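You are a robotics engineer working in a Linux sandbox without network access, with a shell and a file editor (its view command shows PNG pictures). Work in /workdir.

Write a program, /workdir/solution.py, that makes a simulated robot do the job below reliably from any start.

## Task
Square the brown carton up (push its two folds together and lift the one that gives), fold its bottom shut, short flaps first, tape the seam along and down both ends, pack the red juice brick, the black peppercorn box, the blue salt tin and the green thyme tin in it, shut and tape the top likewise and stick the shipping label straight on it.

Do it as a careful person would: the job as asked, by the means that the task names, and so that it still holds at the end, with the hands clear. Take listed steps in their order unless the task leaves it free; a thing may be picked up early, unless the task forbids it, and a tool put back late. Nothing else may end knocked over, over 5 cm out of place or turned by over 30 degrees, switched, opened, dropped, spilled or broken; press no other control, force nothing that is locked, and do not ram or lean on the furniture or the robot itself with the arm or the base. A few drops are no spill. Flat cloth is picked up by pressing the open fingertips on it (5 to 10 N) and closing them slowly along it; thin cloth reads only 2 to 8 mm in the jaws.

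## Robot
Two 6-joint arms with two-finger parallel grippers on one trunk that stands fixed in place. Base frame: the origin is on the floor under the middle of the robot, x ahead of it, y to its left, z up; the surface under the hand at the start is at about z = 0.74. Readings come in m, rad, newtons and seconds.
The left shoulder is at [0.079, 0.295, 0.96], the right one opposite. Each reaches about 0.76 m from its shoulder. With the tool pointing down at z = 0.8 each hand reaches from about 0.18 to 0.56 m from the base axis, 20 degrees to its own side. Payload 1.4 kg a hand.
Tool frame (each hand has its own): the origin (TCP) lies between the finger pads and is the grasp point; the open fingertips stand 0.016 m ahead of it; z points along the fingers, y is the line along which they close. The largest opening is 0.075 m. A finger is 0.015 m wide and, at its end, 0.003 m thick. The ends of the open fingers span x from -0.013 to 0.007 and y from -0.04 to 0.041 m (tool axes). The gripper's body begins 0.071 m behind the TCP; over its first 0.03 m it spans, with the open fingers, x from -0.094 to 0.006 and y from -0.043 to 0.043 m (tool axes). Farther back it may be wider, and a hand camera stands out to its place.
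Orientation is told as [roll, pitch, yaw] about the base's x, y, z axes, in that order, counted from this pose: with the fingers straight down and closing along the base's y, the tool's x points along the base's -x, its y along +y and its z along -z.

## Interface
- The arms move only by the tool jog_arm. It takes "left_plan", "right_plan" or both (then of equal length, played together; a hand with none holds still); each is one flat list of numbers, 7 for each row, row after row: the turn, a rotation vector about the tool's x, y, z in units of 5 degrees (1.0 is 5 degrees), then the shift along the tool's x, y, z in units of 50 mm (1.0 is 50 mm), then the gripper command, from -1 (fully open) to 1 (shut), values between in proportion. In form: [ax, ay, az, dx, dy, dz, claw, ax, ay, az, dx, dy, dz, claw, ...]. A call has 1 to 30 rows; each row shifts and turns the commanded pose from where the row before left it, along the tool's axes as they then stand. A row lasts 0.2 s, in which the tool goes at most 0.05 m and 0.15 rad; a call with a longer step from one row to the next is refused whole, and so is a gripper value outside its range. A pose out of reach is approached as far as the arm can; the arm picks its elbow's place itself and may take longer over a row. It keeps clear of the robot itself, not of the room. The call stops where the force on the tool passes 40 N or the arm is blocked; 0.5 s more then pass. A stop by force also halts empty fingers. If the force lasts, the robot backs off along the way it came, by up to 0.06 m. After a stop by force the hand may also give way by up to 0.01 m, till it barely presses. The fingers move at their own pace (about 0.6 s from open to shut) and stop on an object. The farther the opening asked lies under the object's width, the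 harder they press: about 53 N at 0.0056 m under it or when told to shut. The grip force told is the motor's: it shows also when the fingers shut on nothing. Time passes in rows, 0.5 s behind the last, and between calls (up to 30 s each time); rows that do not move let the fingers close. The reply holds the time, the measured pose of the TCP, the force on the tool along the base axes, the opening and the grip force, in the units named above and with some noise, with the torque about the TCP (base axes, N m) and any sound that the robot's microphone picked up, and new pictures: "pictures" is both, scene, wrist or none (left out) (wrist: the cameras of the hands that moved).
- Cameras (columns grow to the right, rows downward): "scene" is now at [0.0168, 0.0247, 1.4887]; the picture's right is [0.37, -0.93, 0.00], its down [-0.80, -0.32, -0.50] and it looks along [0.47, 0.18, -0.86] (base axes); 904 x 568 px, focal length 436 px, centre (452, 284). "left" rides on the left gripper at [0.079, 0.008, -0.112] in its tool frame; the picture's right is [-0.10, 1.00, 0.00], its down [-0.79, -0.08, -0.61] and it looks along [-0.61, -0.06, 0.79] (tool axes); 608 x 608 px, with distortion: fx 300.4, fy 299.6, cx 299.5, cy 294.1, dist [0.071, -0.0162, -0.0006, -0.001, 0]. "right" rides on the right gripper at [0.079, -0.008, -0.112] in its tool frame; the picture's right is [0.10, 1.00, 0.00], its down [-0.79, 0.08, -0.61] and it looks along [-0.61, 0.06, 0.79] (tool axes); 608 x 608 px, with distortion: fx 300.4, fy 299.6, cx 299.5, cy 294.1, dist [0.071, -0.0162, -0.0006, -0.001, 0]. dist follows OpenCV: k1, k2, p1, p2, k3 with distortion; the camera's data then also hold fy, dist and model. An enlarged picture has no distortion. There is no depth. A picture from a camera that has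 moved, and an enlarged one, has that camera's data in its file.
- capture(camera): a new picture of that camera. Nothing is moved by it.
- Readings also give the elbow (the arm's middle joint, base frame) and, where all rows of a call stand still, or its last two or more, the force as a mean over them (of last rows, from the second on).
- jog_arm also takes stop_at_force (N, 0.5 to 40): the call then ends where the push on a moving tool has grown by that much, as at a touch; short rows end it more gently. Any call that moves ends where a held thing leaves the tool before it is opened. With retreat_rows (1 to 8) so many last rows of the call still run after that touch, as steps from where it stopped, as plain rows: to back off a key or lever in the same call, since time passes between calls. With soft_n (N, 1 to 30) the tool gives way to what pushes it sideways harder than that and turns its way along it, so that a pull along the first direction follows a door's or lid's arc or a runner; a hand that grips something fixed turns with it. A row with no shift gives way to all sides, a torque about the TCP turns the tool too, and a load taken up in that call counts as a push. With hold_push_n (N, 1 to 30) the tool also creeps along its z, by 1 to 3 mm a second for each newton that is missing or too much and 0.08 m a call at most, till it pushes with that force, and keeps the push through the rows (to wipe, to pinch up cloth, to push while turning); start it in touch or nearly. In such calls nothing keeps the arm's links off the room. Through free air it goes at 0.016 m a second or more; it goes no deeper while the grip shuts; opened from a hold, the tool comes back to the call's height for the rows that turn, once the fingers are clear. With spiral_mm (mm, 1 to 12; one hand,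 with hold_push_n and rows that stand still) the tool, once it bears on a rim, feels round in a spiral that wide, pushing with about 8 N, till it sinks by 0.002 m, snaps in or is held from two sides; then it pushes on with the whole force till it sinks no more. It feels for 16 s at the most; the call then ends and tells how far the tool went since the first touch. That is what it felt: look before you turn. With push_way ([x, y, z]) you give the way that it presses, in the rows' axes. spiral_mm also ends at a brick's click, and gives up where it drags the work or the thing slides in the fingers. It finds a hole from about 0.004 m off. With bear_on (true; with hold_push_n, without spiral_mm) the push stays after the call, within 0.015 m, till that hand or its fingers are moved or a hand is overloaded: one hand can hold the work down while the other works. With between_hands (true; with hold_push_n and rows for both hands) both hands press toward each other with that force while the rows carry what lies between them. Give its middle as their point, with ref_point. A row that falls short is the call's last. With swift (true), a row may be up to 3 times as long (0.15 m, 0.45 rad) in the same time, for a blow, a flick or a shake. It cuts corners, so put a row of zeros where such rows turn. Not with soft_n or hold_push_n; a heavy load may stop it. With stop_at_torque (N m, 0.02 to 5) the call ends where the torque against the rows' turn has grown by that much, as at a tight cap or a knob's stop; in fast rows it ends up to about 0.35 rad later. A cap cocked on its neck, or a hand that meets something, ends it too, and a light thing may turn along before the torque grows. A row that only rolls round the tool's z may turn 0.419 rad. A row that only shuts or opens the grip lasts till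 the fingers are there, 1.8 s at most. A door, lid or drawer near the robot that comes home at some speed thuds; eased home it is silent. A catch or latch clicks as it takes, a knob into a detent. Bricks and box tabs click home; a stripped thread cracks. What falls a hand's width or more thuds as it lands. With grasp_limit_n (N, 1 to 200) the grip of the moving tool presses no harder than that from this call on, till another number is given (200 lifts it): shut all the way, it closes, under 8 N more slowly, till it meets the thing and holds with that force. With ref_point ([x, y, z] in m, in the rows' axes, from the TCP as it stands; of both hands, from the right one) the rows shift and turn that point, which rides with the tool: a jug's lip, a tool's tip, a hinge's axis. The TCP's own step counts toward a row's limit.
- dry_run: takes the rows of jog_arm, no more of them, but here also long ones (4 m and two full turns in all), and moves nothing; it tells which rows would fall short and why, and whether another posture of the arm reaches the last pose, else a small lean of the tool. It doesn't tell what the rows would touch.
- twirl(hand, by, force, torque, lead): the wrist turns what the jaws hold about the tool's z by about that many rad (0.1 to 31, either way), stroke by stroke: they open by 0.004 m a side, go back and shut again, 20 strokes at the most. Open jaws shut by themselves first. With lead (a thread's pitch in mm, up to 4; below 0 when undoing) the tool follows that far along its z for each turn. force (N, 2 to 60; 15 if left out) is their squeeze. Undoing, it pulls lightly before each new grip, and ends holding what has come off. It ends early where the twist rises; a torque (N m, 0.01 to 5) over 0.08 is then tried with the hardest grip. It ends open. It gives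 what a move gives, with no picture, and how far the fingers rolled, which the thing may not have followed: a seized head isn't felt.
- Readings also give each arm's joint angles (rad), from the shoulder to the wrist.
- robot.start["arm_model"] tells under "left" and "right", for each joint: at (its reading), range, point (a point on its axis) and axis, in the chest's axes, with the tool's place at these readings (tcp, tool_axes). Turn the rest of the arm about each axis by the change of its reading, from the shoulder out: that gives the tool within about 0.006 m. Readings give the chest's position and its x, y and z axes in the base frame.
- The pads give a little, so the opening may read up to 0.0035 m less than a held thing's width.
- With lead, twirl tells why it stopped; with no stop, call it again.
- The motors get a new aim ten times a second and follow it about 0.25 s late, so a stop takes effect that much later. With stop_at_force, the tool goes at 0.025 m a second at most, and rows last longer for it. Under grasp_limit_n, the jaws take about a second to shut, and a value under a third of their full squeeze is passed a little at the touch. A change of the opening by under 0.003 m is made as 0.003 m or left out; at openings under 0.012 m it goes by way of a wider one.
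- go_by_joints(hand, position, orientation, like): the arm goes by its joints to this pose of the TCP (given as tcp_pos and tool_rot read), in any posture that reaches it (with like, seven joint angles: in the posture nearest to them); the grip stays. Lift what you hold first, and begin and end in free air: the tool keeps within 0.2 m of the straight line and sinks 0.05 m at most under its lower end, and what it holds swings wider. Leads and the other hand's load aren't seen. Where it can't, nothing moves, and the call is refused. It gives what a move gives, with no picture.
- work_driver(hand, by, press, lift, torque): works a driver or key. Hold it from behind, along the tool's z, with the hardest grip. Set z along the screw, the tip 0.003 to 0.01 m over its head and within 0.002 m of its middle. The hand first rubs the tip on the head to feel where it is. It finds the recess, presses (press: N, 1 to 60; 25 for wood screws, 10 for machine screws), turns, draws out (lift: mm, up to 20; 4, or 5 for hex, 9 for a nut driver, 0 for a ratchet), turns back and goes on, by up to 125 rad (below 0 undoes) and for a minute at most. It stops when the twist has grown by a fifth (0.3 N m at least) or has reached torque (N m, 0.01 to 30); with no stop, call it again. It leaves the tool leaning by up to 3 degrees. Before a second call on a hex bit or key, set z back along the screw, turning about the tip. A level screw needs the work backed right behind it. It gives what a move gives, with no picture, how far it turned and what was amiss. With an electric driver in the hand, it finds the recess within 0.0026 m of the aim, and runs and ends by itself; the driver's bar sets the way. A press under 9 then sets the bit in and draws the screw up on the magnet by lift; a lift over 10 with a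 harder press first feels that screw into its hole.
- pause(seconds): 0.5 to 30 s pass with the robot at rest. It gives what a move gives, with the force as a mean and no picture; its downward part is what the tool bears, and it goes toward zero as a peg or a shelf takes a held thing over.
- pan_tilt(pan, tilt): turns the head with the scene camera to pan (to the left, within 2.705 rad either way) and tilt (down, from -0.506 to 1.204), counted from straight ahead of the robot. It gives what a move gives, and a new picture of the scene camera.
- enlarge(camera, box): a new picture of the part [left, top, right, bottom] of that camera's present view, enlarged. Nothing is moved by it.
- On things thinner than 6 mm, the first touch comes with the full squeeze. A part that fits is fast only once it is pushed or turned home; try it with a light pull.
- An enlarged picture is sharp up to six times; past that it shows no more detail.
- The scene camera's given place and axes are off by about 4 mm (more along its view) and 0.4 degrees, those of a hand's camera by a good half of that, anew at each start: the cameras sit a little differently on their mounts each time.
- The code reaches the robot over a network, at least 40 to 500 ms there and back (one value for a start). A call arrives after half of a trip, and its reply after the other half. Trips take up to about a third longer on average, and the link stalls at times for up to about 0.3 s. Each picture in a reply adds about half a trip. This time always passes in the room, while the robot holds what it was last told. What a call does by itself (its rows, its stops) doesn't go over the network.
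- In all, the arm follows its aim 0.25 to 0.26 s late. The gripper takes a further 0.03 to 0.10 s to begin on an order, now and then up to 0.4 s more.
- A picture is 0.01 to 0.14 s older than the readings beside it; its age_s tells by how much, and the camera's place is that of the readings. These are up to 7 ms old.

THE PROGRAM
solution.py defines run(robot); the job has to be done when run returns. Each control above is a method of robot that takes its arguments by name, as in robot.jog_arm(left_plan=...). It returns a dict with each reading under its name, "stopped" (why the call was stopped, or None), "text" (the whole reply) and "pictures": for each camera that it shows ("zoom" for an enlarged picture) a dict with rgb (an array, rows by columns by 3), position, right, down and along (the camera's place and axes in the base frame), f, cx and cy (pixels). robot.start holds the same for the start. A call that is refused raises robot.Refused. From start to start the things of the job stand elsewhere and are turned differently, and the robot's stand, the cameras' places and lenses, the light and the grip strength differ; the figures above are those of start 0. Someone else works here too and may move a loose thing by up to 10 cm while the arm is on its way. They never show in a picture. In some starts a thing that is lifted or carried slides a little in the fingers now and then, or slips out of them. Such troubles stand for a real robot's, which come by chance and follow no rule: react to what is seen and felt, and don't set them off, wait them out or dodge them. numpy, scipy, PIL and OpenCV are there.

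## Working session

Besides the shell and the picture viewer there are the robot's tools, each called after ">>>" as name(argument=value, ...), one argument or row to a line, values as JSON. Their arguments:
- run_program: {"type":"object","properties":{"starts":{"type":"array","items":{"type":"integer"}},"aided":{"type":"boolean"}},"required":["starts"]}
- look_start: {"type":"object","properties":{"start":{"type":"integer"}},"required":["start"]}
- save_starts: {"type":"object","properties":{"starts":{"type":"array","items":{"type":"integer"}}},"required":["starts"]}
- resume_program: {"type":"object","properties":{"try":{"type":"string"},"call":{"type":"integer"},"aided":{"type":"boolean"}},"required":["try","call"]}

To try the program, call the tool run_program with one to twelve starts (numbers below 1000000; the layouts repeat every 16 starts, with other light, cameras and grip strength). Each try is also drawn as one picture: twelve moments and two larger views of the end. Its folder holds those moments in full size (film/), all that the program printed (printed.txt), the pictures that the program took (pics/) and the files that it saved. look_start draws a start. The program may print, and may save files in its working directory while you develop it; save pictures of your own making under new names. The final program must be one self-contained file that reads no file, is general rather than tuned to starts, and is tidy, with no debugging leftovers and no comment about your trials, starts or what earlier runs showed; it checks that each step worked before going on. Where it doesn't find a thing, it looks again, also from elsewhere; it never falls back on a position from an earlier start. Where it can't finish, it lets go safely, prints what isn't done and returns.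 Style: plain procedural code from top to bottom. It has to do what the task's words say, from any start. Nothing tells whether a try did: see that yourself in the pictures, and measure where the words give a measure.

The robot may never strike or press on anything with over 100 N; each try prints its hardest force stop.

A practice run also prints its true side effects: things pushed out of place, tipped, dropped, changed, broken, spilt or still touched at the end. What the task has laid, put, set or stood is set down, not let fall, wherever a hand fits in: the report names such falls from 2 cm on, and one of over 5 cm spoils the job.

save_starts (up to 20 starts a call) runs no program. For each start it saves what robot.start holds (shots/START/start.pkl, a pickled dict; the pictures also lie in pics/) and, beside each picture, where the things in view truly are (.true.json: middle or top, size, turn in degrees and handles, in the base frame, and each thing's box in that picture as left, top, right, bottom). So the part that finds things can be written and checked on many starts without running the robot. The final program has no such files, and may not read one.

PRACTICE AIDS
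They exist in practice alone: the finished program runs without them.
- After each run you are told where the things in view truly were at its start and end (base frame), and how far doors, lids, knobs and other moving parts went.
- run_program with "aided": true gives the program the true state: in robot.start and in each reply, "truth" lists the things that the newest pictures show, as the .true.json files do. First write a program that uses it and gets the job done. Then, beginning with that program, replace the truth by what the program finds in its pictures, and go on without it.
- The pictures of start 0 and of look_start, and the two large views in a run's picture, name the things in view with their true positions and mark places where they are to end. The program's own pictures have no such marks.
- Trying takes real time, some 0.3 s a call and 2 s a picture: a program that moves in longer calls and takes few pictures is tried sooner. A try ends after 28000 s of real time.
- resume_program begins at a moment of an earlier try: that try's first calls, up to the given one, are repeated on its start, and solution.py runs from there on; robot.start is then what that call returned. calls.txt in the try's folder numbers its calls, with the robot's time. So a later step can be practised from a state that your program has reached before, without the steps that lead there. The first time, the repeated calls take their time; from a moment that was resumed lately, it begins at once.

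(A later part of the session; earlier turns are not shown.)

```bash
cd /workdir && cat job1.py
```

```text
# ---- the carton
def carton_boxes(): return panels(S['K'], S['skew'], S['flaps'])
def set_carton(K, skew, flaps):
    S.update(K=K, skew=skew, flaps=np.array(flaps, float)); S['things']['carton'] = carton_boxes()
def stages(states):
    """The carton's boards, each with a frame for every one of these states."""
    return [(np.array([b[0] for b in same]), same[0][1]) for same in zip(*[panels(*state) for state in states])]
def resting(K, skew, flaps):
    """The carton's frame, moved up or down till its lowest corner is on the table."""
    return shifted(K, (TABLE - min(at(T, CORNERS * half)[:, 2].min() for T, half in panels(K, skew, flaps))) * Z)
def sheet():
    """The frame of the lying carton's front wall: x toward the top flaps, y toward the left fold."""
    K = S['K']; p = at(K, V(np.cos(S['skew']), -np.sin(S['skew']), 0) * WIDTH / 2)
    return frame(rz(heading(K[:3, 2])), V(p[0], p[1], TABLE))
def scene(point, half=None):
    """A picture from the head, turned to the point; with half, enlarged to that many metres round it."""
    pic = look('scene')
    if half is None: return pic
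    u = pixel(pic, point); r = half * pic['M'][0, 0] / norm(point - pic['T'][:3, 3]); h, w = pic['hidden'].shape; r = V(r * w / h, r)
    u = np.clip(u, r, V(w, h) - r)
    return view('scene', call('enlarge', camera='scene', box=[int(a) for a in np.r_[u - r, u + r]])['pictures']['zoom'])
def measure(skew=3 * D, flaps=8 * D, place=0.02, turn=10 * D):
    """Look at the carton where it rests, and fit its place, skew and flaps, each within about that much of what is expected."""
    K, was = S['K'], S['flaps']; pics = [scene(K[:3, 3], 0.2)]
    lying = abs(K[2, 1]) > 0.7
    def state(x):
        a, f = S['skew'] + x[3], was + x[4:].reshape(2, 4); T = frame(rz(x[2]) @ K[:3, :3], K[:3, 3] + V(x[0], x[1], 0))
        if lying: T[2, 3] = TABLE + BOARD + np.sin(a) * WIDTH / 2
        return T, a, f
    spread = np.r_[place, place, turn, skew, np.broadcast_to(flaps, (2, 4)).ravel()]
    fits = [fit_outline(pics, lambda x: panels(*state(x)), V(0, 0, 0, s * skew, *[0] * 8), spread, (48, 32, 16, 8, 5)) for s in (0, -1, 1)]
    x, share = max(fits, key=lambda f: f[1])[:2]
    set_carton(*state(x))
    report('measured %.2f' % share, pics[0])  # dev
    return share
def notch(angle, dip, toward, camera, x=0.0, width=0.032):
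    """The pose in which the open fingertips straddle the lying carton's right fold when its walls stand at this angle."""
    dip = np.clip(angle + 22 * D, dip * D, 68 * D); T = tool(90 - dip / D, toward, camera, 0 * Z); a = max(angle, dip)
    fold = V(x, -LENGTH / 2 - WIDTH * np.cos(angle) - BOARD * np.sin(angle), BOARD + WIDTH * np.sin(angle) - BOARD * np.cos(angle))
    deep = min(width * np.cos(dip) / np.sin(a), (fold[2] + 0.002) / np.sin(dip))
    return shifted(T, fold + deep * V(0, np.cos(a), -np.sin(a)) + np.sign(T[2, 1]) * T[:3, 1] * width / 2)
def lying(C, skew): return flat_frame(*C[:2, 3], heading(C[:3, 0]), skew)
def bend_walls(angle):
    """Push the two folds together, and press the walls on over to this angle, from which they spring back."""
    C = sheet(); A = C[:3, :3]; skew = S['skew']; turn = 100 * D; angles = np.linspace(min(skew, 90 * D), turn, int(max(turn - skew, 0) / (13 * D)) + 2); rest = angle - 44 * D
    lean = lambda a: max(3, a / D - 50); y = LENGTH / 2 + 0.004
    stops = ways(lambda t, x: [tool(lean(skew), t, -90, x, y + 0.011 + z * np.tan(lean(skew) * D), z) for z in (0.06, 0)] + [tool(lean(a), t, -90, x, y, 0.001) for a in angles] + [tool(lean(turn), t, -90, x, y + 0.1, 0.12)],
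                 (-90, -75, -105, -60), (0, -0.015, -0.03))
    folds = ways(lambda *way: [shifted(notch(skew, *way), V(0, -0.045, 0.04))] + [notch(a, *way) for a in [skew, *angles, *np.linspace(turn + 6 * D, angle, 4), angle - 15 * D, angle - 30 * D, rest]],
                 (42, 48, 54, 60), (90, 80, 100, 70, 110), (90, -90))
    def plan(shift):
        G = shifted(C, A @ shift); frames = np.array([C, C] + [G] * (len(angles) + 1))
        yield G, min([clearance(panels(lying(G, a), a)) for a in (skew, 60 * D, turn, angle)] + [inside(at(G, CORNERS * V(0.06, 0.105, 0)))]) / 0.015
        yield pick('left', frames, stops, 0.015, width=0, touch=['table', 'carton'], skip=['arm'], carton=stages([(lying(T, a), a) for T, a in zip(frames, [skew, skew, *angles, turn])]))
        yield pick('right', np.array([*frames] + [G] * 6), folds, 0.015, width=0.032, touch=['table'], skip=['carton', 'arm'])
    shifts = [V(x, y, 0) for x in (0, -0.03, -0.06, 0.03) for y in np.arange(-0.13, 0.02, 0.026)]
    shift, rating = search(lambda s: (r for _, r in plan(s)), shifts, norm(np.array(shifts)))
    G, (above, down, *stop, away), (near, first, *arc) = [p for p, _ in plan(shift)]; P('shift', shift)
    def squeeze(L, R, force, weight, speed=0.08):
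        across = L[:3, 3] - R[:3, 3]; F = force * unit(across)
        play({'left': bear('left', L, -F * V(1, 1, 0) - weight * Z), 'right': bear('right', R, F)}, speed)
        loc(G, round(force, 1))  # dev
        return dot(tip('left') - tip('right') - across, unit(across))
    travel('left', above, 0); go('left', shifted(down, 0.009 * Z)); push('left', down, -4 * Z)
    travel('right', near, 0.032); go('right', shifted(first, -0.03 * A[:, 1]), first, speed=0.06)
    squeeze(shifted(stop[0], -A @ shift), first, 4, 3, 0.03); loose, more = squeeze(stop[0], arc[0], 5, 3, 0.05), 0
    for L, R, a in zip(stop[1:], arc[1:], angles[1:]):
        while squeeze(L, R, min(13, 30 * norm(L[:3, 3] - R[:3, 3]) / np.sin(a)) + more, 3) - loose > 0.003 + 0.012 * np.sin(a):
            more += 2.5
            if more > 8: raise Failed('the walls do not give')
        more = max(0, more - 2.5)
    arc = arc[len(stop):]
    play({'left': bear('left', stop[-1], -2 * A[:, 1]), 'right': bear('right', arc[0], A @ V(0, 2.5, -12))}, 0.08)
    loc(G, 'down')  # dev
    go('left', shifted(stop[-1], A @ V(0, 0.02, 0.02)), away)
    loc(G, 'left off')  # dev
    for T, f in zip(arc[1:], (11, 10, 10, 4, 2, 0)):
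        push('right', T, A @ V(0, 0.2, -1) * f)
        loc(G, np.round(at(inv(G), T[:3, 3]), 3))  # dev
    go('right', shifted(arc[-1], A @ V(0, -0.06, 0.05)))
    set_carton(lying(G, rest), rest, S['flaps'])
def pinch(half, side, slant, along, flip):
    """A pose in a flap's frame with the jaws on its corner, slanted from along the hinge toward the hinge."""
    z = V(-side * np.cos(slant * D), -np.sin(slant * D), 0)
    return frame(axes(z, np.cross(z, Z) * flip), V(side * (half - 0.018 - along), FLAP / 2 - 0.018, 0) + 0.012 * z)
def upper_end(K): return int(K[2, 2] > 0)
def carton_path(K, goal):
    """The carton's frames on its way between two places, just clear of the table, and a rating of the room that it has."""
    shape = S['skew'], S['flaps']
    path = [K] + [shifted(resting(between(K, goal, t), *shape), 0.02 * Z) for t in np.linspace(0, 1, 7)] + [goal]
    return path, min([clearance(panels(T, *shape)) for T in path[2::2]] + [inside(at(goal, CORNERS * V(0.065, 0.04, 0.03)))]) / 0.02
def carry_ways(goal, end):
    """The best pinch of each hand on each flap of one end, for the carton's way to this frame."""
    K = S['K']; skew, flaps = S['skew'], S['flaps']; boards = panels(np.eye(4), skew, flaps); path, room = carton_path(K, goal)
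    frames = np.array([K] + path + [goal]); moving = stages([(T, skew, flaps) for T in frames])
    for k in range(4 + 4 * end, 8 + 4 * end):
        F, half = boards[k]
        def way(*how):
            T = pinch(half[0], *how); back = shifted(T, -0.05 * T[:3, 2])
            return F @ np.array([back] + [T] * len(path) + [back])
        options = ways(way, (1, -1), (45, 60, 30, 75, 15, 90, 0, 105, -15), (0, 0.025, 0.05), (1, -1))
        for hand in HANDS:
            poses, rating = pick(hand, frames, options, 0.012, width=0.03, skip=['arm'], carton=moving[:k] + moving[k + 1:])
            yield min(room, rating) - 0.1 * (flaps[end, k % 4] > -20 * D), hand, k, poses
def move_carton(goals, prices, end):
    """Pinch a flap of one end, and carry the carton to one of these frames."""
    goal, rating = search(lambda G: [max(w[0] for w in carry_ways(G, end))], goals, prices)
    rating, hand, k, (near, grip, *way, down, off) = max(carry_ways(goal, end), key=lambda w: w[0])
    P('move', hand, k, np.round(goal[:3, 3], 3), heading(goal[:3, 0]) / D, rating)  # dev
    travel(hand, near, 0.04); go(hand, grip, speed=0.06); servo(hand, grip); jaws(hand, 0)
    loc(np.eye(4), 'pinched')  # dev
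    for T in way:
        go(hand, T)
        loc(np.eye(4), 'carry')  # dev
    go(hand, down, speed=0.05); servo(hand, down); jaws(hand, 0.03)
    loc(np.eye(4), 'down')  # dev
    go(hand, off, speed=0.06); set_carton(goal, S['skew'], S['flaps'])
    return hand
def standing(x, y, turn, end):
    """The frame of the carton standing with this end up."""
    return resting(frame(rz(turn) @ rx(np.pi * (1 - end)), V(x, y, 1)), S['skew'], S['flaps'])
def hinge(K, i):
    """The frame at the middle of an upper flap's hinge: x inward, z up."""
    T, half = panels(K, S['skew'])[i]
    return frame(rz(heading(-T[:3, 2])), T[:3, 3] + half[1] * Z)
def on_flap(angle, pitch, roll, camera, side, r, width):
    """The pose, in a hinge's frame, in which the outer finger's pad bears on the flap at this angle; the fingers lean inward by pitch, along the hinge by roll."""
    R = ry(-pitch * D) @ rx(roll * D) @ aim_axes(0, 0, camera * D)
    return frame(R, r * V(np.sin(angle), 0, np.cos(angle)) + BOARD / 2 * V(-np.cos(angle), 0, np.sin(angle)) + side * Y + np.sign(R[0, 1]) * R[:, 1] * width / 2)
def turned(flaps, end, angles):
    flaps = flaps.copy()
    for i, a in angles.items(): flaps[end, i] = a
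    return flaps
def sweep(hand, K, i, states, width, r, pitches, rolls, sides, other=None, away=V(-0.04, 0, 0.07)):
    """The best way for this hand's outer pad to follow an upper flap through these states of the flaps, and its rating."""
    angles = [f[upper_end(K), i] for f in states]
    def way(pitch, roll, side, camera):
        T = [on_flap(a, p, roll, camera, side, r, width) for a, p in zip(angles, np.linspace(*pitch, len(angles)))]
        return [shifted(T[0], V(-0.03, 0, 0.015))] + T + [shifted(T[-1], away)]
    moving = stages([(K, S['skew'], f) for f in [states[0], *states, states[-1]]])
    return pick(hand, hinge(K, i), ways(way, pitches, rolls, sides, (90, -90)), 0.008, width=width, touch=['carton'], tips=12, skip=['arm'] * (other is None), carton=moving,
                other=None if other is None else ik(OTHER[hand], other)[0])
def sides(K, flaps): return sorted(flaps, key=lambda i: -hinge(K, i)[1, 3])
def states(flaps, end, which, *rows): return [turned(flaps, end, dict(zip(which, np.array(row) * D))) for row in rows]
def follow(K, jobs, steps, hold=None):
    """Let each hand lead its flap through these states; a job is the flap, the way, the jaws' opening and the force."""
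    end = upper_end(K)
    for k, f in enumerate(steps):
        aims = {}
        for hand, (i, W, width, force) in jobs.items():
            H = hinge(K, i); F = H[:3, :3] @ V(np.cos(f[end, i]), 0, -np.sin(f[end, i])) * min(force, 1 + 2 * k)
            aims[hand] = bear(hand, W[k + 1], F, -np.sign(W[k + 1][:3, 1] @ H[:3, 0]) * Y * width / 2)
            if hold is not None: aims[OTHER[hand]] = bear(OTHER[hand], hold, -F * V(1, 1, 0) - 7 * Z)
        play(aims, 0.07)
        loc(K, 'fold')  # dev
        if max(norm(felt(hand)) for hand in jobs) > 16: raise Failed('a flap is stuck')
def ends(K): return sorted((1, 3), key=lambda i: hinge(K, i)[0, 3])
ROLLS = (0, 15, -15, 30, -30, 45, -45)
def crease_ways(K, flaps):
    end = upper_end(K); near, far = ends(K); side = (2 * end - 1) * 0.09 * (np.pi / 2 - S['skew'])
    steps = [turned(flaps, end, {i: flaps[end, i] + t * (85 * D - flaps[end, i]) for i in (near, far)}) for t in np.linspace(0, 1, 6)]
    R, rating = sweep('right', K, far, steps, 0.03, 0.058, [(p, q) for p in (15, 0, -15, -30) for q in (15, 0)], ROLLS, [side]); yield R, rating, steps
    L, rating = sweep('left', K, near, steps, 0.03, 0.058, [(p, p) for p in (40, 50, 30)], ROLLS, [side], R[-3:-1]); yield L, rating, steps
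def crease_short_flaps():
    """Push both short flaps in at once, which also holds the carton square."""
    K = S['K']; end = upper_end(K); near, far = ends(K); (R, _, steps), (L, _, _) = crease_ways(K, S['flaps'])
    travel('right', R[0], 0.03); travel('left', L[0], 0.03)
    follow(K, {'left': (near, L, 0.03, 5), 'right': (far, R, 0.03, 5)}, steps)
    play({'left': bear('left', L[[-3, -4, -1]]), 'right': bear('right', R[[-3, -4, -1]])}, 0.08)
    set_carton(K, 87 * D, turned(steps[-1], end, {near: 48 * D, far: 48 * D}))
def locking_ways(K, flaps):
    end = upper_end(K); near, far = ends(K); long = sides(K, (0, 2))[0]; a, b = flaps[end, [near, far]] / D
    steps = states(flaps, end, (near, far), (a, b), (65, b + 3), (80, b + 10), (92, 68), (92, 82), (92, 92))
    way = np.sign(hinge(K, far)[:3, 1] @ hinge(K, long)[:3, 0])
    R, rating = sweep('right', K, far, steps, 0.075, 0.067, [(p, 0) for p in (0, -15)], -way * V(20, 25, 15, 10), [way * 0.025], away=0.1 * Z); yield R, rating, steps
    L, rating = sweep('left', K, near, steps, 0.03, 0.05, [(p, p) for p in (45, 55, 35)], ROLLS, way * V(0.012, 0.022), R[-3:-1]); yield L, rating, steps
    steps = [turned(steps[-1], end, {long: a}) for a in np.linspace(flaps[end, long], 75 * D, 7)]
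    L, rating = sweep('left', K, long, steps, 0.035, 0.055, [(p, p) for p in (45, 55, 35, 20)], ROLLS, (0, 0.015, -0.015), R[-2]); yield L, rating, steps
def lock_short_flaps():
    """Hold both short flaps down with the right hand's open fingers, and fold a long flap over them."""
    K = S['K']; end = upper_end(K); near, far = ends(K); long = sides(K, (0, 2))[0]
    (R, _, short), (L, _, _), (M, _, first) = locking_ways(K, S['flaps'])
    travel('right', R[0], 0.075); travel('left', L[0], 0.03); servo('right', shifted(R[1], hinge(K, far)[:3, :3] @ V(-0.008, 0, 0.008)))
    follow(K, {'left': (near, L, 0.03, 5), 'right': (far, R, 0.075, 3)}, short)
    push('right', R[-2], -7 * Z); go('left', L[-1]); set_carton(K, S['skew'], first[0])
    loc(K, 'held')  # dev
    call('capture', camera='right')  # dev
    travel('left', M[0], 0.035); follow(K, {'left': (long, M, 0.035, 5)}, first, R[-2])
    go('right', R[-1]); park('right'); H = hinge(K, long)[:3, :3]
    push('left', shifted(M[-2], H @ V(0.002, 0, -0.016)), -8 * Z)
    loc(K, 'over')  # dev
    go('left', M[-2], M[-3], M[-1])
    set_carton(K, S['skew'], turned(short[-1], end, {long: 40 * D, near: 86 * D, far: 86 * D}))
def shutting_ways(K, flaps):
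    end = upper_end(K); left, right = sides(K, (0, 2))
    steps = [turned(flaps, end, {left: a}) for a in np.linspace(flaps[end, left], 90 * D, 4)]
    L, rating = sweep('left', K, left, steps, 0.02, 0.05, [(p, 10) for p in (25, 10)], (0, 12, -12, 24, -24), (0, -0.02, 0.02, -0.04, 0.04)); yield L, rating, steps
    steps = [turned(steps[-1], end, {right: a}) for a in np.linspace(flaps[end, right], 90 * D, 7)]
    R, rating = sweep('right', K, right, steps, 0.03, 0.052, [(p, p) for p in (45, 55, 35)], ROLLS, (0, 0.015, -0.015, 0.03, -0.03), L[-2]); yield R, rating, steps
def shut_long_flaps():
    """Hold the carton by the long flap that is down, and fold the other."""
    K = S['K']; end = upper_end(K); left, right = sides(K, (0, 2)); (L, _, first), (R, _, second) = shutting_ways(K, S['flaps'])
    travel('left', L[0], 0.02); follow(K, {'left': (left, L, 0.02, 7)}, first); set_carton(K, S['skew'], second[0])
    travel('right', R[0], 0.03); follow(K, {'right': (right, R, 0.03, 6)}, second, L[-2])
    go('right', R[-3], R[-4], R[-1]); go('left', L[-3], L[-4], L[-1])
    set_carton(K, S['skew'], turned(second[-1], end, {left: 45 * D, right: 45 * D}))
def clasp(side, slant, way):
    """A pose in the carton's frame with the open fingertips' pads on a long wall; the fingers slant toward a heading in that wall."""
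    z = V(np.cos(way * D), 0, np.sin(way * D)) * np.sin(slant * D) - side * np.cos(slant * D) * Y
    return frame(axes(z, -side * Y), V(0, side * (WIDTH / 2 + BOARD + 0.001), 0.015))
def tipping_ways(x, y, turn):
    """The carton's way to this place, and on over its far end; and each hand's best clasp for that."""
    K = S['K']; ahead = np.sign(K[0, 0]); square = frame(rz(turn - heading(ahead * K[:3, 0])) @ K[:3, :3], V(x, y, K[2, 3]))
    path, room = carton_path(square, resting(square @ frame(ry(-ahead * 90 * D), 0 * Z), S['skew'], S['flaps'])); yield path[-1], room
    for hand, side in zip(HANDS, np.sign(K[1, 1]) * V(1, -1)):
        def way(heading, slant):
            T = clasp(side, slant, heading); back = shifted(T, side * 0.035 * Y); W = [G @ T for G in path]
            return [frame(W[0][:3, :3], at(K, p[:3, 3])) for p in (back, T)] + W + [path[-1] @ back]
        yield pick(hand, np.eye(4), ways(way, range(0, 360, 10), (20, 15, 25)), 0.012, width=0.045, skip=['arm', 'carton'])
def tip_over():
    """Take the carton between both hands by its long walls, and lay it on its far end."""
    K = S['K']; places = list(itertools.product(np.arange(0.34, 0.5, 0.02), (0, 0.015, -0.015), V(2, 0, 4, -2, 6) * D))
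    spot, rating = search(lambda p: (r for _, r in tipping_ways(*p)), places, [norm(V(x - 0.41, y)) + abs(t - 2 * D) for x, y, t in places])
    goal, L, R = [p for p, _ in tipping_ways(*spot)]
    def hold(k, force, speed=0.08):
        F = force * unit((L[k] - R[k])[:3, 3]); play({'left': bear('left', L[k], -F), 'right': bear('right', R[k], F)}, speed)
        loc(np.eye(4), k)  # dev
    travel('left', L[0], 0.045); travel('right', R[0], 0.045)
    for hand, W in zip(HANDS, (L, R)): servo(hand, between(W[0], W[1], 0.5))
    hold(1, 5, 0.03); hold(2, 6, 0.04); hold(2, 9)
    if abs(norm(tip('left') - tip('right')) - WIDTH - 2 * BOARD) > 0.015: raise Failed('the carton is not between the hands')
    for k in range(3, len(L) - 1): hold(k, 9)
    hold(-2, 0, 0.03); play({'left': bear('left', L[-1]), 'right': bear('right', R[-1])}, 0.06)
    set_carton(goal, S['skew'], S['flaps'])
```

```bash
cd /workdir && cat see1.py gun0.py tape1.py dev.py x12.py x13.py b.sh off.py
```

```text
# ---- seeing
LENGTH, WIDTH, HEIGHT, FLAP, BOARD = 0.21, 0.15, 0.106, 0.0755, 0.0035
CORNERS = np.array(list(itertools.product((-1, 1), repeat=3)), float)
def panels(K, skew=np.pi / 2, flaps=np.zeros((2, 4))):
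    """The carton's boards as boxes: 4 walls (front, left, back, right), their bottom flaps, their top flaps."""
    d = V(-np.cos(skew), np.sin(skew), 0) * WIDTH / 2
    ring = [-X * LENGTH / 2 - d, X * LENGTH / 2 - d, X * LENGTH / 2 + d, -X * LENGTH / 2 + d]
    walls, lids = [], [[], []]
    for i in range(4):
        p, q = ring[i], ring[(i + 1) % 4]; u = unit(q - p); out = np.cross(u, Z); mid = (p + q + out * BOARD) / 2; h = HEIGHT / 2 - 0.004 * (i % 2)
        walls.append(box(K @ frame(axes(out, u), mid), norm(q - p), 2 * h, BOARD))
        for end, up in enumerate((-Z, Z)):
            v = np.cos(flaps[end][i]) * up - np.sin(flaps[end][i]) * out
            lids[end].append(box(K @ frame(axes(np.cross(u, v), u), mid + up * h + v * FLAP / 2), norm(q - p) - 0.006, FLAP, BOARD))
    return walls + lids[0] + lids[1]
def picture(p):
    """A picture freed of distortion, with its camera's frame and matrix."""
    M = np.array([[p['f'], 0, p['cx']], [0, p.get('fy', p['f']), p['cy']], [0, 0, 1]]); rgb = np.asarray(p['rgb'], np.uint8)
    if 'dist' in p: rgb = cv2.undistort(rgb, M, np.array(p['dist'], float))
    R = Rotation.from_matrix(np.column_stack([p['right'], p['down'], p['along']])).as_matrix()
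    return {'rgb': rgb.astype(np.float32), 'T': frame(R, p['position']), 'M': M, 'hidden': np.zeros(rgb.shape[:2], np.uint8)}
def pixel(pic, P, T=None):
    p = at(inv(pic['T'] if T is None else T), P) @ pic['M'].T
    return p[..., :2] / np.maximum(p[..., 2:], 1e-3)
def sight(pic, uv):
    uv = np.asarray(uv, float)
    return np.concatenate([uv, np.ones(uv.shape[:-1] + (1,))], -1) @ np.linalg.inv(pic['M']).T @ pic['T'][:3, :3].T
def on_level(pic, uv, z):
    d = sight(pic, uv); o = pic['T'][:3, 3]
    return o + d * ((z - o[2]) / d[..., 2])[..., None]
def sample(image, uv, border=0):
    uv = np.asarray(uv, np.float32); flat = uv.reshape(len(uv), -1, 2)
    return cv2.remap(image, flat[..., 0], flat[..., 1], cv2.INTER_LINEAR, borderValue=border).reshape(uv.shape[:-1] + image.shape[2:])
def paint(pic, boxes):
    mask = np.zeros(pic['hidden'].shape, np.uint8)
    for T, half in boxes: cv2.fillConvexPoly(mask, cv2.convexHull(np.clip(pixel(pic, at(T, CORNERS * half)) * 8, -1e5, 1e5).astype(np.int32)), 1, shift=3)
    return mask
def brown(pic):
    if 'brown' not in pic:
        c = cv2.GaussianBlur(pic['rgb'], (0, 0), 0.8)
        pic['brown'] = (c[..., 0] - c[..., 2]) / (c.sum(-1) + 30)
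    return pic['brown']
def outline(pic, boxes, step=5):
    """Points on the boxes' common outline: whose they are, where on it, and the outward direction in the picture."""
    whose, local, normal, uv = [], [], [], []
    for k, (T, half) in enumerate(boxes):
        c = pixel(pic, at(T, CORNERS * half)); ring = cv2.convexHull(c.astype(np.float32), returnPoints=False)[:, 0]
        for i, j in zip(ring, np.roll(ring, -1)):
            n = min(int(norm(c[j] - c[i]) / step), 150)
            if n < 2: continue
            p = (CORNERS[i] + (CORNERS[j] - CORNERS[i]) * ((np.arange(n) + 0.5) / n)[:, None]) * half
            whose += [k] * n; local.append(p); uv.append(pixel(pic, at(T, p))); normal += [unit((c[j] - c[i])[::-1] * (1, -1))] * n
    whose, local, normal, uv = np.array(whose), np.vstack(local), np.array(normal), np.vstack(uv)
    mask = paint(pic, boxes).astype(np.float32)
    free = (sample(mask, uv + 2 * normal) + sample(mask, uv + 6 * normal) < 0.3) & (sample(mask, uv - 4 * normal) > 0.5)
    return whose[free], local[free], normal[free], uv[free]
def edges(pic, image, uv, normal, reach):
    """Where, along each normal, the image steps down; and whether it does."""
    w = max(2, reach // 4); t = np.arange(-reach - w, reach + w + 1.0)
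    lines = uv[:, None] + t[:, None] * normal[:, None]
    run = np.cumsum(sample(image, lines), 1)
    fall = (2 * run[:, w:-w] - run[:, :-2 * w] - run[:, 2 * w:]) / w
    i = (fall * np.exp(-0.3 * (t[w:-w] / reach) ** 2))[:, 1:-1].argmax(1) + 1; k = np.arange(len(uv))
    a, b, c = fall[k, i - 1], fall[k, i], fall[k, i + 1]
    off = t[w + i] + 0.5 + np.clip(0.5 * (a - c) / np.minimum(a - 2 * b + c, -1e-6), -1, 1)
    return off, b, sample(pic['hidden'].astype(np.float32), lines, 1).max(1) < 0.5
def solve(misfit, x, spread, scale, times=4):
    """Robust least squares with a pull toward zero; spread is each unknown's likely size."""
    for _ in range(times):
        r = misfit(x); J = np.column_stack([misfit(x + 1e-3 * s * e) - r for s, e in zip(spread, np.eye(len(x)))]) / 1e-3
        w = 1 / (1 + (r / scale) ** 2) ** 2 / scale ** 2
        H = J.T @ (J * w[:, None]) + np.eye(len(x))
        x = x - spread * np.linalg.solve(H, J.T @ (w * r) + x / spread)
    return x, H
def fit_outline(pics, shape, x, spread, reaches=(24, 12, 6, 4), camera=lambda x, pic: pic['T']):
    """Fit the unknowns x so that the outline of the boxes shape(x) lies on the edges of the brown in the pictures."""
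    for reach in reaches:
        seen, boxes, count = [], shape(x), 0
        for pic in pics:
            view = dict(pic, T=camera(x, pic)); whose, local, normal, uv = outline(view, boxes)
            if not len(uv): continue
            off, fall, clear = edges(view, brown(pic), uv, normal, reach); ok = clear & (fall > 0.035); count += clear.sum()
            seen.append((pic, whose[ok], local[ok], normal[ok], dot(uv[ok], normal[ok]) + off[ok]))
        def misfit(x):
            T = np.array([b[0] for b in shape(x)])
            return np.concatenate([dot(pixel(pic, (T[k, :3, :3] @ p[..., None])[..., 0] + T[k, :3, 3], camera(x, pic)), n) - goal for pic, k, p, n, goal in seen])
        x, H = solve(misfit, x, spread, reach / 2.5)
    return x, (np.abs(misfit(x)) < 1.5).sum() / max(count, 1), H, misfit(x)
def flat_frame(x, y, turn, skew=2 * D):
    """The frame of the carton lying on its front wall, from that wall's middle and the heading of its top."""
    R = np.column_stack([level(turn + np.pi / 2), Z, level(turn)])
    return frame(R, V(x, y, TABLE + BOARD) + R @ V(-np.cos(skew), np.sin(skew), 0) * WIDTH / 2)
def hide(pic, P, r):
    """Mark what these balls hide."""
    p = at(inv(pic['T']), P); ring = np.stack([np.cos(np.arange(12) * 30 * D), np.sin(np.arange(12) * 30 * D)], -1)
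    for c, radius in zip(p, r):
        if c[2] < 0.3 * norm(c) or norm(c) < 1.05 * radius: continue
        rim = (c + ring @ axes(c, Y)[:, :2].T * radius / np.sqrt(1 - radius ** 2 / dot(c, c))) @ pic['M'].T
        if rim[:, 2].min() > 0.002: cv2.fillConvexPoly(pic['hidden'], (rim[:, :2] / rim[:, 2:]).astype(np.int32), 1)
ARM_SPREAD = np.r_[V(1, 1, 1, 2.5, 2.5, 2.5) * D, [0.07] * 6, [0.6 * D] * 3, [0.006] * 3, [0.25 * D] * 3, [0.002] * 3]
def camera_frame(p): return frame(Rotation.from_matrix(np.column_stack([p['right'], p['down'], p['along']])).as_matrix(), p['position'])
def view(camera, p):
    """A picture with its camera's corrected place, and what the robot itself hides in it."""
    pic = picture(p); pic['told'] = pic['T']
    if camera == 'scene': pic['T'] = pic['T'] @ nudge(S['head'])
    else:
        pic['q'], pic['mount'] = joints(camera), inv(reading(camera)) @ pic['T']
        pic['T'] = pose(camera) @ pic['mount'] @ nudge(S['fix'][camera][18:])
        pic['hidden'][max(0, int(p['cy'] + 0.42 * p['f'])):] = 1
    for hand in HANDS:
        P, r = balls(hand, joints(hand), opening(hand)); n = 24 if hand == camera else None
        hide(pic, P[:n], r[:n] + (0.003 if hand == camera else 0.008))
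    for T, half in S['things']['plate']: pic['hidden'] |= paint(pic, [(shifted(T, 0.05 * T[:3, 0] * 2), half * V(0.38, 1, 1))]) if camera == 'scene' else 0
    pic['hidden'][:5] = pic['hidden'][-5:] = pic['hidden'][:, :5] = pic['hidden'][:, -5:] = 1
    return pic
def look(camera): return view(camera, call('capture', camera=camera)['pictures'][camera])
def calibrate(hand, boxes, middle, count=14):
    """Learn where the arm truly stands, from pictures of the flat carton that its camera takes in many postures."""
    mount = S['mount'][hand]
    Q = S['rng'].uniform(LOW + V(0.9, 0.9, 0.6, 0.1, 0.15, 0.1), HIGH - V(0.9, 0.6, 0.3, 0.1, 0.15, 0.1), (200000, 6))
    T = fk(hand, Q) @ mount; v = middle - T[:, :3, 3]; d = norm(v); v = unit(v)
    Q = Q[(d > 0.27) & (d < 0.42) & (dot(v, T[:, :3, 2]) > np.cos(22 * D)) & (v[:, 2] < -0.6) & (dot(v, T[:, :3, 1]) < 0.1)]
    Q = Q[gap(hand, Q) > 0.06]; stops, pics = [Q[0]], []
    while len(stops) < count: stops.append(Q[np.min([norm((Q - q) * V(2, 2, 2, 1, 1, 0.7)) for q in stops], 0).argmax()])
    while stops:
        travel(hand, stops.pop(np.argmin([norm(q - S['aim'][hand]) for q in stops])), 0.075, room=0.05); pics.append(look(hand))
    camera = lambda x, pic: links(hand, pic['q'], x)[0] @ mount @ nudge(x[18:])
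    S['fix'][hand], share = fit_outline(pics, lambda x: boxes, np.zeros(24), ARM_SPREAD, (40, 24, 12, 6, 4), camera)[:2]
    P('calibrated', hand, share, np.round(S['fix'][hand][:6] / D, 1), np.round(S['fix'][hand][12:18], 3))
def park(hand): travel(hand, PARK + V(0.3 if hand == 'left' else -0.3, 0, 0, 0, 0, 0))
GUN_BALLS = np.array([(0.0345 + 0.027 * np.cos(a), 0.0075 + 0.027 * np.sin(a), 0, 0.035) for a in np.arange(6) * 60 * D] + [(0.1415, -0.0505, z, 0.013) for z in (-0.018, 0, 0.018)]
                     + [(0.128, -0.028, z, 0.007) for z in (-0.02, 0, 0.02)] + [(0.1, -0.025, -0.022, 0.012)] + [(x, -0.017, 0, 0.018) for x in (-0.14, -0.11, -0.08, -0.05)])
ROLLER = V(0.1415, -0.0505, 0)
def carry(hand, T, b): S['held'][hand] = None if b is None else np.column_stack([at(T, b[:, :3]), b[:, 3]])
def prepare(robot):
    begin(robot); truth(); st = restore()
    S['top'] = box(place(0.68, 0.06, 0), 0.7, 0.95, 0)
    if st: return st
    S['head'] = np.zeros(6); S['mount'] = {h: inv(reading(h)) @ camera_frame(robot.start['pictures'][h]) for h in HANDS}
    for h in HANDS: park(h)
    call('pan_tilt', pan=0, tilt=1.0); true_things()
    c = TR['brown carton']; K = flat_frame(*c['centre'][:2], (c['yaw'] + 90) * D); F = true_frame('shipping label'); f = at(F, 0, 0.026, -0.038)
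    S['things']['label feeder'] = [box(frame(F[:3, :3], f), 0.12, 0.118, 0.075)]
    S['things']['walls'] = [box(frame(np.eye(3), (0.5, f[1] + 0.235 + 0.15, 1)), 3, 0.3, 2), box(frame(np.eye(3), (f[0] + 0.126 + 0.15, f[1] - 0.3, 0.87)), 0.3, 0.36, 0.28)]
    for h in HANDS: calibrate(h, panels(K, 2 * D), K[:3, 3]); park(h)
    true_things(); mark('calibrated')
    return 'calibrated'
# ---- the tape gun
def gun_boxes(G): return [box(shifted(G, G[:3, :3] @ middle), *size) for middle, size in (((0.0345, 0.0075, 0), (0.11, 0.11, 0.058)), ((0.12, -0.03, 0), (0.07, 0.065, 0.058)), ((-0.09, -0.017, 0), (0.13, 0.024, 0.034)))]
def set_gun(G): S['gun'] = G; S['things']['gun'] = gun_boxes(G)
def gun_at(x, y, turn): return frame(rz(turn), V(x, y, TABLE + 0.029))
def gun_grip(taping):
    """The hand's pose in the gun's frame; for taping, the camera is on the roller's side."""
    z = V(np.sin(15 * D * taping), 0, -np.cos(15 * D * taping))
    return frame(axes(z, X if taping else -X), V(-0.05, -0.017, 0) + z * 0.018)
def take_gun(taping):
    S['grip'] = grip = gun_grip(taping); T = S['gun'] @ grip
    travel('right', shifted(T, 0.07 * Z), 0.06); go('right', T); servo('right', T); jaws('right', 0)
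    if not 0.015 < opening('right') < 0.028: raise Failed('the gun is not in the hand')
    del S['things']['gun']; carry('right', inv(grip), GUN_BALLS); S['load']['right'] = 3.8 * Z, at(inv(grip), 0.02, -0.005, 0)
    go('right', shifted(T, 0.08 * Z))
    gun('lifted')  # dev
def put_gun(G):
    T = G @ S['grip']; travel('right', shifted(T, 0.08 * Z), speed=0.15); go('right', shifted(T, 0.01 * Z)); servo('right', shifted(T, 0.004 * Z))
    S['load']['right'] = None; go('right', T, speed=0.05); jaws('right', 0.06); carry('right', None, None); set_gun(G); go('right', shifted(T, 0.08 * Z))
    gun('put')  # dev
def gun(tag):  # dev
    g=truth().get('red tape gun');G=pose('right')@inv(S['grip']);E=inv(G)
    P('   gun',tag,g and g['centre'],'off',(np.round(at(E,g['centre'])*1e3),g['yaw'],g['tilt']) if g else None,'| model',round(heading(G[:3,0])/D),round(np.arccos(G[2,2])/D),'beta',round(np.arcsin(G[2,1])/D),'roller',np.round(at(G,ROLLER),3),'F',np.round(felt('right',at(inv(S['grip']),ROLLER)),1),'o',opening('right'))
# ---- taping
END = LENGTH / 2 + BOARD
def seam(K):
    """The frame on the middle of the upper seam: x along it toward the robot, z up."""
    return frame(rz(heading(-np.sign(K[0, 0]) * K[:3, 0])), K[:3, 3] + (HEIGHT / 2 + BOARD) * Z)
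def gun_pose(p, tilt):
    """The hand's pose in the seam's frame, with the gun's roller at this place and its handle tilted forward."""
    R = ry(tilt * D) @ np.column_stack([-Z, -X, Y])
    return frame(R, p - R @ ROLLER) @ S['grip']
def roller(H): return at(inv(H) @ pose('right') @ inv(S['grip']), ROLLER)
def press_roller(H, p, tilt, force, hold):
    """Bring the roller to this place with this force, while the left hand holds the carton against it; gives the force still wanting."""
    F = H[:3, :3] @ force; point = at(inv(S['grip']), ROLLER); aims = {'right': bear('right', H @ gun_pose(p, tilt), F, point)}
    if hold is not None: aims['left'] = bear('left', hold, -0.8 * F * V(1, 1, 0) - 16 * Z)
    r = play(aims, 0.05)
    P('  roller', np.round(roller(H), 3), np.round(p, 3), round(tilt), np.round(force, 1), np.round(H[:3, :3].T @ felt('right', point), 1), 'L', np.round(at(inv(H), tip('left')), 3), re.findall('heard.*', r['text'])); show()  # dev
def wanting(H, error):
    """The force that moves the roller by this much."""
    J = H[:3, :3].T @ jacobian('right', joints('right'), at(inv(S['grip']), ROLLER))[:3]
    return np.linalg.solve(J / STIFF @ J.T, error)
def roll(H, into, step, goal, tilt, hold):
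    """Roll along a face of the carton in steps, keeping to the seam's line, till the roller has come as far as goal."""
    start = roller(H); way = unit(step); force = 6 * into + V(0.7, 0, 2) * way; free = 1 - np.abs(into)
    for _ in range(30):
        left = goal - dot(roller(H), way)
        if left < 0.003: return
        p = roller(H) * V(1, 0, 1) + way * min(left, norm(step)); press_roller(H, p, tilt(p), force, hold)
        if dot(roller(H) - start, into) > 0.02: raise Failed('the roller has run off the carton')
        force = 6 * into + free * np.clip(force + V(0.6, 0.4, 0.6) * wanting(H, free * (p - roller(H))), V(-3, -2, -5), V(3, 2, 5))
    raise Failed('the roller is stuck')
def hover(H, p, tilt, hold, near):
    """Bring the roller to this place through the air."""
    force = 0 * Z
    for _ in range(5):
        press_roller(H, p, tilt, force, hold)
        if (np.abs(p - roller(H)) < near).all(): return force
        force = force + 0.8 * wanting(H, p - roller(H))
    return force
def top_hold(hand, H, other, places):
    """The best way for this hand to press its open fingertips on the shut end, clear of the other arm in these poses."""
    options = ways(lambda x, y, lean, toward, camera: [tool(lean, toward, camera, x, y, z) for z in (0.04, 0)], places, (0, 0.02, -0.02), (15, 20, 8), range(90, 271, 30), (180, 0))
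    return pick(hand, H, options, 0.02, width=0.05, touch=['carton'], other=ik(OTHER[hand], np.array(other))[0])
def both_flaps(angle, x, lean, width):
    """The pose, in the seam's frame, in which the open fingertips bear on both long flaps at this angle."""
    return tool(lean, 180, 180, x, 0, (WIDTH - width) / 2 / np.tan(angle))
def hold_long_flaps(H):
    """Catch both long flaps with the left hand's open fingers, and press them shut."""
    K = S['K']; end = upper_end(K); first = np.clip(S['flaps'][end, [0, 2]].min(), 35 * D, 70 * D); T = H @ both_flaps(first, 0.07, 22, 0.075)
    travel('left', shifted(T, 0.035 * Z), 0.075); servo('left', shifted(T, 0.022 * Z))
    for a, width, force in ((first, 0.075, 2), ((first + 70 * D) / 2, 0.064, 6), (72 * D, 0.05, 10), (90 * D, 0.044, 16)):
        T = H @ both_flaps(a, 0.07, 22, width); push('left', T, -force * Z, widths={'left': width})
        loc(H, round(a / D))  # dev
    if at(inv(H), tip('left'))[2] > 0.008: raise Failed('the long flaps do not shut')
    set_carton(K, S['skew'], turned(S['flaps'], end, {i: 90 * D for i in range(4)}))
    return T
def lift_off(hand, T, away=0.06 * Z): push(hand, T, 0 * Z, 0.1); go(hand, shifted(T, away))
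def tape():
    """Roll the gun up the far wall, along the seam and down the near wall, and cut the tape."""
    H = seam(S['K']); A = H[:3, :3]; hold = hold_long_flaps(H); p = V(-END - 0.012, 0, -0.047); upright = lambda p: 3; S['heard'] = ''
    travel('right', H @ gun_pose(p - 0.035 * X, 3), speed=0.15); servo('right', H @ gun_pose(p - 0.012 * X, 3))
    press_roller(H, p, 3, 6 * X, hold); roll(H, X, 0.008 * Z, -0.014, upright, hold); far = roller(H)[0]; near = far + 2 * END + 0.022
    press_roller(H, roller(H), 3, 0.5 * X + 1.5 * Z, hold); hover(H, V(far, 0, 0.022), 3, hold, V(0.02, 0.02, 0.005))
    force = hover(H, V(far + 0.022, 0, 0.02), 3, hold, V(0.005, 0.006, 0.01)); press_roller(H, V(far + 0.022, 0, 0.011), 3, force * X - 6 * Z, hold)
    if roller(H)[2] < -0.003: raise Failed('the roller has missed the top')
    roll(H, -Z, 0.014 * X, far + 0.06, upright, hold); press_roller(H, roller(H), 3, -8 * Z, None); lift_off('left', hold, A @ V(0.02, 0, 0.06)); park('left')
    roll(H, -Z, 0.014 * X, near - 0.028, lambda p: np.interp(p[0], (-0.04, END - 0.02), (3, 52)), None); top = roller(H)[2]
    (above, hold), _ = top_hold('left', H, [H @ gun_pose(V(near, 0, z), t) for z, t in ((0.012, 52), (-0.055, 52), (-0.055, 30))], (-0.04, -0.02, -0.06))
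    travel('left', above, 0.05); go('left', hold); push('left', hold, -16 * Z)
    hover(H, V(near, 0, top), 52, hold, V(0.004, 0.01, 0.01)); hover(H, V(near, 0, top - 0.026), 52, hold, V(0.008, 0.005, 0.005))
    press_roller(H, V(near - 0.004, 0, top - 0.026), 52, -6 * X, hold); roll(H, -X, -0.009 * Z, 0.063 - top, lambda p: 52, hold); p = roller(H)
    P(S['heard'])  # dev
    whole = 'snap' not in S['heard'] and S['heard'].count('rip') >= 8; S['heard'] = ''
    for tilt in (44, 36, 29, 22):
        press_roller(H, p, tilt, -4 * X, hold)
        if 'snap' in S['heard']: break
    press_roller(H, p + 0.03 * X, tilt, 0 * X, hold); go('right', H @ gun_pose(p + V(0.03, 0, 0.1), tilt)); lift_off('left', hold)
    return whole
def peek(hand, point, way, d=0.22):  # dev
    Q = S['rng'].uniform(LOW + V(0.9, 0.9, 0.6, 0.1, 0.1, 0.1), HIGH - V(0.9, 0.3, 0.3, 0.1, 0.1, 0.1), (300000, 6))
    T = fk(hand, Q) @ S['mount'][hand]; v = point - T[:, :3, 3]; r = norm(v); v = unit(v)
    ok = (abs(r - d) < 0.06) & (dot(v, T[:, :3, 2]) > np.cos(25 * D)) & (dot(v, T[:, :3, 1]) < 0.1); Q, v = Q[ok], v[ok]
    ok = gap(hand, Q) > 0.04; Q, v = Q[ok], v[ok]
    travel(hand, Q[dot(v, unit(way)).argmax()]); zoom(hand, point, 150)
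def loc(C,tag):
    show(tag);P('      ',*['%s %s %s'%(h[0],np.round(at(inv(C),tip(h)),3),np.round(C[:3,:3].T@felt(h),1)) for h in HANDS])
def report(tag,pic=None):
    T,h=S['things']['carton'][0]
    P('  ==',tag,'front wall',np.round(T[:3,3],3),'K',np.round(S['K'][:3,3],3),'long axis %.1f skew %.1f'%(heading(S['K'][:3,0])/D,S['skew']/D),np.round(S['flaps']/D).astype(int).tolist());show()
    if pic is not None:
        im=np.ascontiguousarray(pic['rgb'].astype(np.uint8)[:,:,::-1]);im[pic['hidden']>0,0]=140
        for u in outline(pic,carton_boxes())[3]: cv2.circle(im,tuple(int(a) for a in u),1,(255,255,0),-1)
        cv2.imwrite('fit_%03d.png'%S['n'],im)
def true_K():
    c=TR['brown carton'];a=c['yaw']*D;mid=V(*c['centre'])+level(a+np.pi/2)*0.07675
    set_carton(frame(rz(a+np.pi)@rx(np.pi),V(mid[0],mid[1],S['K'][2,3])),S['skew'],S['flaps'])
def run(robot):
    st=prepare(robot)
    if st=='taped':
        tip_over();park('left');park('right');measure(1*D,8*D);mark('tipped');st='tipped'
    if st=='tipped':
        c=list(itertools.product((0.43,0.46),(0,0.02,-0.02),(163,155,-17,-25)))
        park(move_carton([standing(x,y,t*D,1) for x,y,t in c],[abs(x-0.43)+abs(y)+0.003*((163-t)%180) for x,y,t in c],1));measure(1*D,8*D);mark('upright')
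def run(robot):
    st=prepare(robot);K0=S['K']
    for trial in range(3):
        S['K']=K0;true_K()
        goal,L,R=[p for p,_ in tipping_ways(0.42,0,2*D)]
        def hold(l,r,tag,force=9,speed=0.05):
            F = force * unit((l - r)[:3, 3]); play({'left': bear('left', l, -F), 'right': bear('right', r, F)}, speed)
            T=truth();c=lambda n:np.round(T[n]['centre'],3) if n in T else None
            P(tag,'t',S['last']['t'],c('brown carton'),c('back wall'),c('left bottom flap'),c('right bottom flap'),np.round(tip('left'),3),np.round(tip('right'),3),re.findall('heard.*',S['last']['text']))
        travel('left', L[0], 0.045); travel('right', R[0], 0.045)
        for hand, W in zip(HANDS, (L, R)): servo(hand, between(W[0], W[1], 0.5))
        hold(L[1],R[1],'in',5);hold(L[2],R[2],'sq',6);hold(L[2],R[2],'sq')
        if trial==0:
            for z in (0.01,0.02,0.03,0.04,0.05,0.06,0.03,0.0): hold(shifted(L[2],z*Z),shifted(R[2],z*Z),'up %.2f'%z)
        elif trial==1:
            hold(L[3],R[3],'3')
            for t in (0.2,0.4,0.6,0.8,1): hold(between(L[3],L[4],t),between(R[3],R[4],t),'rot %.1f'%t)
        else:
            hold(L[3],R[3],'3')
            for t in (0.2,0.4,0.6,0.8,1): hold(frame(between(L[3],L[4],t)[:3,:3],L[3][:3,3]),frame(between(R[3],R[4],t)[:3,:3],R[3][:3,3]),'pure rot %.1f'%t)
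        hold(L[2],R[2],'off',0)
        play({h:bear(h,shifted(W[2],s*0.04*Y)) for h,W,s in (('left',L,1),('right',R,-1))})
# b.sh xfile [run mark]
python mk.py lib2.py see1.py gun0.py job1.py tape1.py dev.py "$@"
# offline helper: from off import *; load('056','gun')
import glob,sys
for f in ('lib2.py','see1.py','gun0.py','job1.py','tape1.py','dev.py'): exec(open(f).read(),globals())
def P(*a): print(*a)
def load(run,name):
    s,t=pickle.loads(pickle.load(open(glob.glob('runs/'+run+'*')[0]+'/marks.pkl','rb'))[name]);S.update(load={h:None for h in HANDS});S.update(s);TR.update(t)
def joints(h): return S['aim'][h]
```

```bash
cd /workdir && ls runs | tail -12 && cat runs/070*/log.txt | cut -c1-260 | grep -v '^#' | head -60
```

```text
059_start6
060_start6
061_start6
062_start6
063_start6
064_start6
065_start6
066_start6
067_start6
068_start6
069_start6
070_start6
  chose left [140, 25] 0.012 {}
  chose right [150, 25] 0.012 {}
in t 490.2 [ 0.388 -0.083  0.872] [0.437 0.062 0.869] [0.346 0.008 0.92 ] [ 0.479 -0.027  0.92 ] [0.429 0.074 0.852] [ 0.386 -0.086  0.858] []
sq t 491.8 [ 0.423 -0.08   0.87 ] [0.428 0.074 0.869] [ 0.357 -0.005  0.919] [0.494 0.    0.919] [0.418 0.077 0.852] [ 0.423 -0.082  0.855] []
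sq t 492.7 [ 0.424 -0.079  0.869] [0.426 0.074 0.869] [ 0.356 -0.006  0.918] [0.494 0.001 0.918] [0.417 0.078 0.852] [ 0.423 -0.081  0.855] []
up 0.01 t 493.9 [ 0.424 -0.079  0.872] [0.423 0.074 0.875] [ 0.356 -0.008  0.923] [0.493 0.001 0.922] [0.414 0.078 0.858] [ 0.423 -0.08   0.858] []
up 0.02 t 495.0 [ 0.426 -0.079  0.882] [0.424 0.075 0.885] [ 0.357 -0.009  0.933] [0.494 0.002 0.932] [0.414 0.078 0.869] [ 0.425 -0.08   0.868] []
up 0.03 t 496.1 [ 0.425 -0.079  0.892] [0.425 0.075 0.895] [ 0.357 -0.008  0.943] [0.494 0.002 0.942] [0.415 0.078 0.879] [ 0.424 -0.08   0.879] []
up 0.04 t 497.2 [ 0.426 -0.079  0.903] [0.425 0.075 0.906] [ 0.357 -0.008  0.954] [0.494 0.002 0.954] [0.415 0.078 0.89 ] [ 0.425 -0.08   0.89 ] []
up 0.05 t 498.4 [ 0.425 -0.079  0.913] [0.425 0.075 0.916] [ 0.357 -0.008  0.964] [0.494 0.002 0.963] [0.415 0.078 0.899] [ 0.425 -0.08   0.899] []
up 0.06 t 499.5 [ 0.426 -0.079  0.923] [0.424 0.075 0.926] [ 0.357 -0.008  0.974] [0.494 0.002 0.973] [0.415 0.078 0.91 ] [ 0.425 -0.08   0.909] []
up 0.03 t 501.0 [ 0.424 -0.079  0.9  ] [0.424 0.075 0.902] [ 0.356 -0.007  0.951] [0.493 0.002 0.949] [0.415 0.078 0.885] [ 0.423 -0.08   0.885] []
up 0.00 t 502.6 [ 0.423 -0.079  0.87 ] [0.423 0.075 0.872] [ 0.355 -0.007  0.92 ] [0.492 0.002 0.919] [0.413 0.078 0.855] [ 0.422 -0.08   0.855] []
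off t 503.9 [ 0.424 -0.079  0.869] [0.424 0.075 0.871] [ 0.355 -0.007  0.919] [0.492 0.002 0.919] [0.416 0.08  0.853] [ 0.424 -0.082  0.854] []
  chose left [140, 25] 0.012 {}
  chose right [150, 25] 0.012 {}
in t 512.3 [ 0.424 -0.079  0.869] [0.426 0.075 0.869] [ 0.357 -0.006  0.918] [0.494 0.002 0.918] [0.419 0.078 0.861] [ 0.423 -0.081  0.858] []
sq t 513.2 [ 0.424 -0.079  0.869] [0.426 0.075 0.869] [ 0.357 -0.006  0.918] [0.494 0.002 0.918] [0.418 0.079 0.861] [ 0.422 -0.081  0.858] []
sq t 514.2 [ 0.424 -0.079  0.869] [0.426 0.075 0.869] [ 0.357 -0.006  0.918] [0.494 0.002 0.918] [0.418 0.078 0.861] [ 0.422 -0.08   0.859] []
3 t 515.5 [ 0.424 -0.078  0.878] [0.423 0.076 0.879] [ 0.356 -0.007  0.929] [0.493 0.003 0.926] [0.414 0.079 0.872] [ 0.421 -0.079  0.868] []
rot 0.2 t 516.4 [ 0.423 -0.078  0.882] [0.422 0.076 0.883] [ 0.358 -0.007  0.937] [0.495 0.004 0.927] [0.414 0.078 0.876] [ 0.42  -0.079  0.873] []
rot 0.4 t 517.3 [ 0.422 -0.078  0.884] [0.424 0.075 0.882] [ 0.362 -0.004  0.941] [0.498 0.002 0.923] [0.412 0.079 0.878] [ 0.418 -0.079  0.875] []
rot 0.6 t 518.4 [ 0.422 -0.078  0.888] [0.424 0.075 0.887] [ 0.365 -0.005  0.949] [0.5   0.002 0.923] [0.411 0.079 0.882] [ 0.418 -0.08   0.879] []
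rot 0.8 t 519.3 [ 0.422 -0.078  0.891] [0.424 0.075 0.89 ] [ 0.369 -0.004  0.955] [0.502 0.002 0.922] [0.411 0.079 0.886] [ 0.417 -0.08   0.883] []
rot 1.0 t 520.2 [ 0.415 -0.078  0.869] [0.416 0.075 0.87 ] [ 0.347 -0.006  0.919] [0.484 0.002 0.919] [0.411 0.079 0.892] [ 0.416 -0.08   0.889] []
off t 522.1 [ 0.42  -0.078  0.869] [0.421 0.076 0.869] [ 0.352 -0.005  0.918] [0.489 0.003 0.918] [0.418 0.082 0.859] [ 0.424 -0.082  0.857] []
  chose left [140, 25] 0.012 {}
  chose right [150, 25] 0.012 {}
in t 530.6 [ 0.422 -0.077  0.869] [0.424 0.076 0.869] [ 0.354 -0.004  0.918] [0.492 0.003 0.918] [0.411 0.08  0.858] [ 0.416 -0.08   0.858] []
sq t 531.5 [ 0.423 -0.077  0.869] [0.425 0.076 0.869] [ 0.355 -0.004  0.918] [0.493 0.003 0.918] [0.412 0.08  0.858] [ 0.417 -0.079  0.858] []
sq t 532.5 [ 0.424 -0.077  0.869] [0.426 0.076 0.869] [ 0.356 -0.004  0.918] [0.493 0.003 0.918] [0.413 0.079 0.858] [ 0.417 -0.079  0.858] []
3 t 533.9 [ 0.428 -0.077  0.879] [0.427 0.076 0.881] [ 0.36  -0.006  0.93 ] [0.497 0.004 0.928] [0.414 0.079 0.871] [ 0.421 -0.079  0.869] []
pure rot 0.2 t 534.8 [ 0.426 -0.077  0.877] [0.425 0.076 0.878] [ 0.361 -0.006  0.931] [0.498 0.004 0.922] [0.412 0.079 0.869] [ 0.419 -0.079  0.867] []
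pure rot 0.4 t 535.7 [ 0.428 -0.078  0.878] [0.428 0.076 0.879] [ 0.365 -0.005  0.934] [0.501 0.003 0.921] [0.413 0.079 0.871] [ 0.42  -0.079  0.869] []
pure rot 0.6 t 536.8 [ 0.429 -0.078  0.881] [0.43  0.076 0.881] [ 0.367 -0.005  0.938] [0.503 0.003 0.921] [0.414 0.079 0.868] [ 0.421 -0.079  0.871] []
pure rot 0.8 t 537.7 [ 0.43  -0.077  0.881] [0.431 0.076 0.881] [ 0.369 -0.004  0.939] [0.505 0.003 0.921] [0.414 0.079 0.868] [ 0.422 -0.079  0.872] []
pure rot 1.0 t 538.8 [ 0.43  -0.077  0.882] [0.431 0.076 0.882] [ 0.369 -0.005  0.94 ] [0.505 0.003 0.921] [0.413 0.079 0.866] [ 0.422 -0.079  0.872] []
off t 540.5 [ 0.433 -0.077  0.869] [0.434 0.076 0.869] [ 0.365 -0.004  0.918] [0.502 0.004 0.918] [0.42  0.081 0.86 ] [ 0.427 -0.081  0.858] []
```

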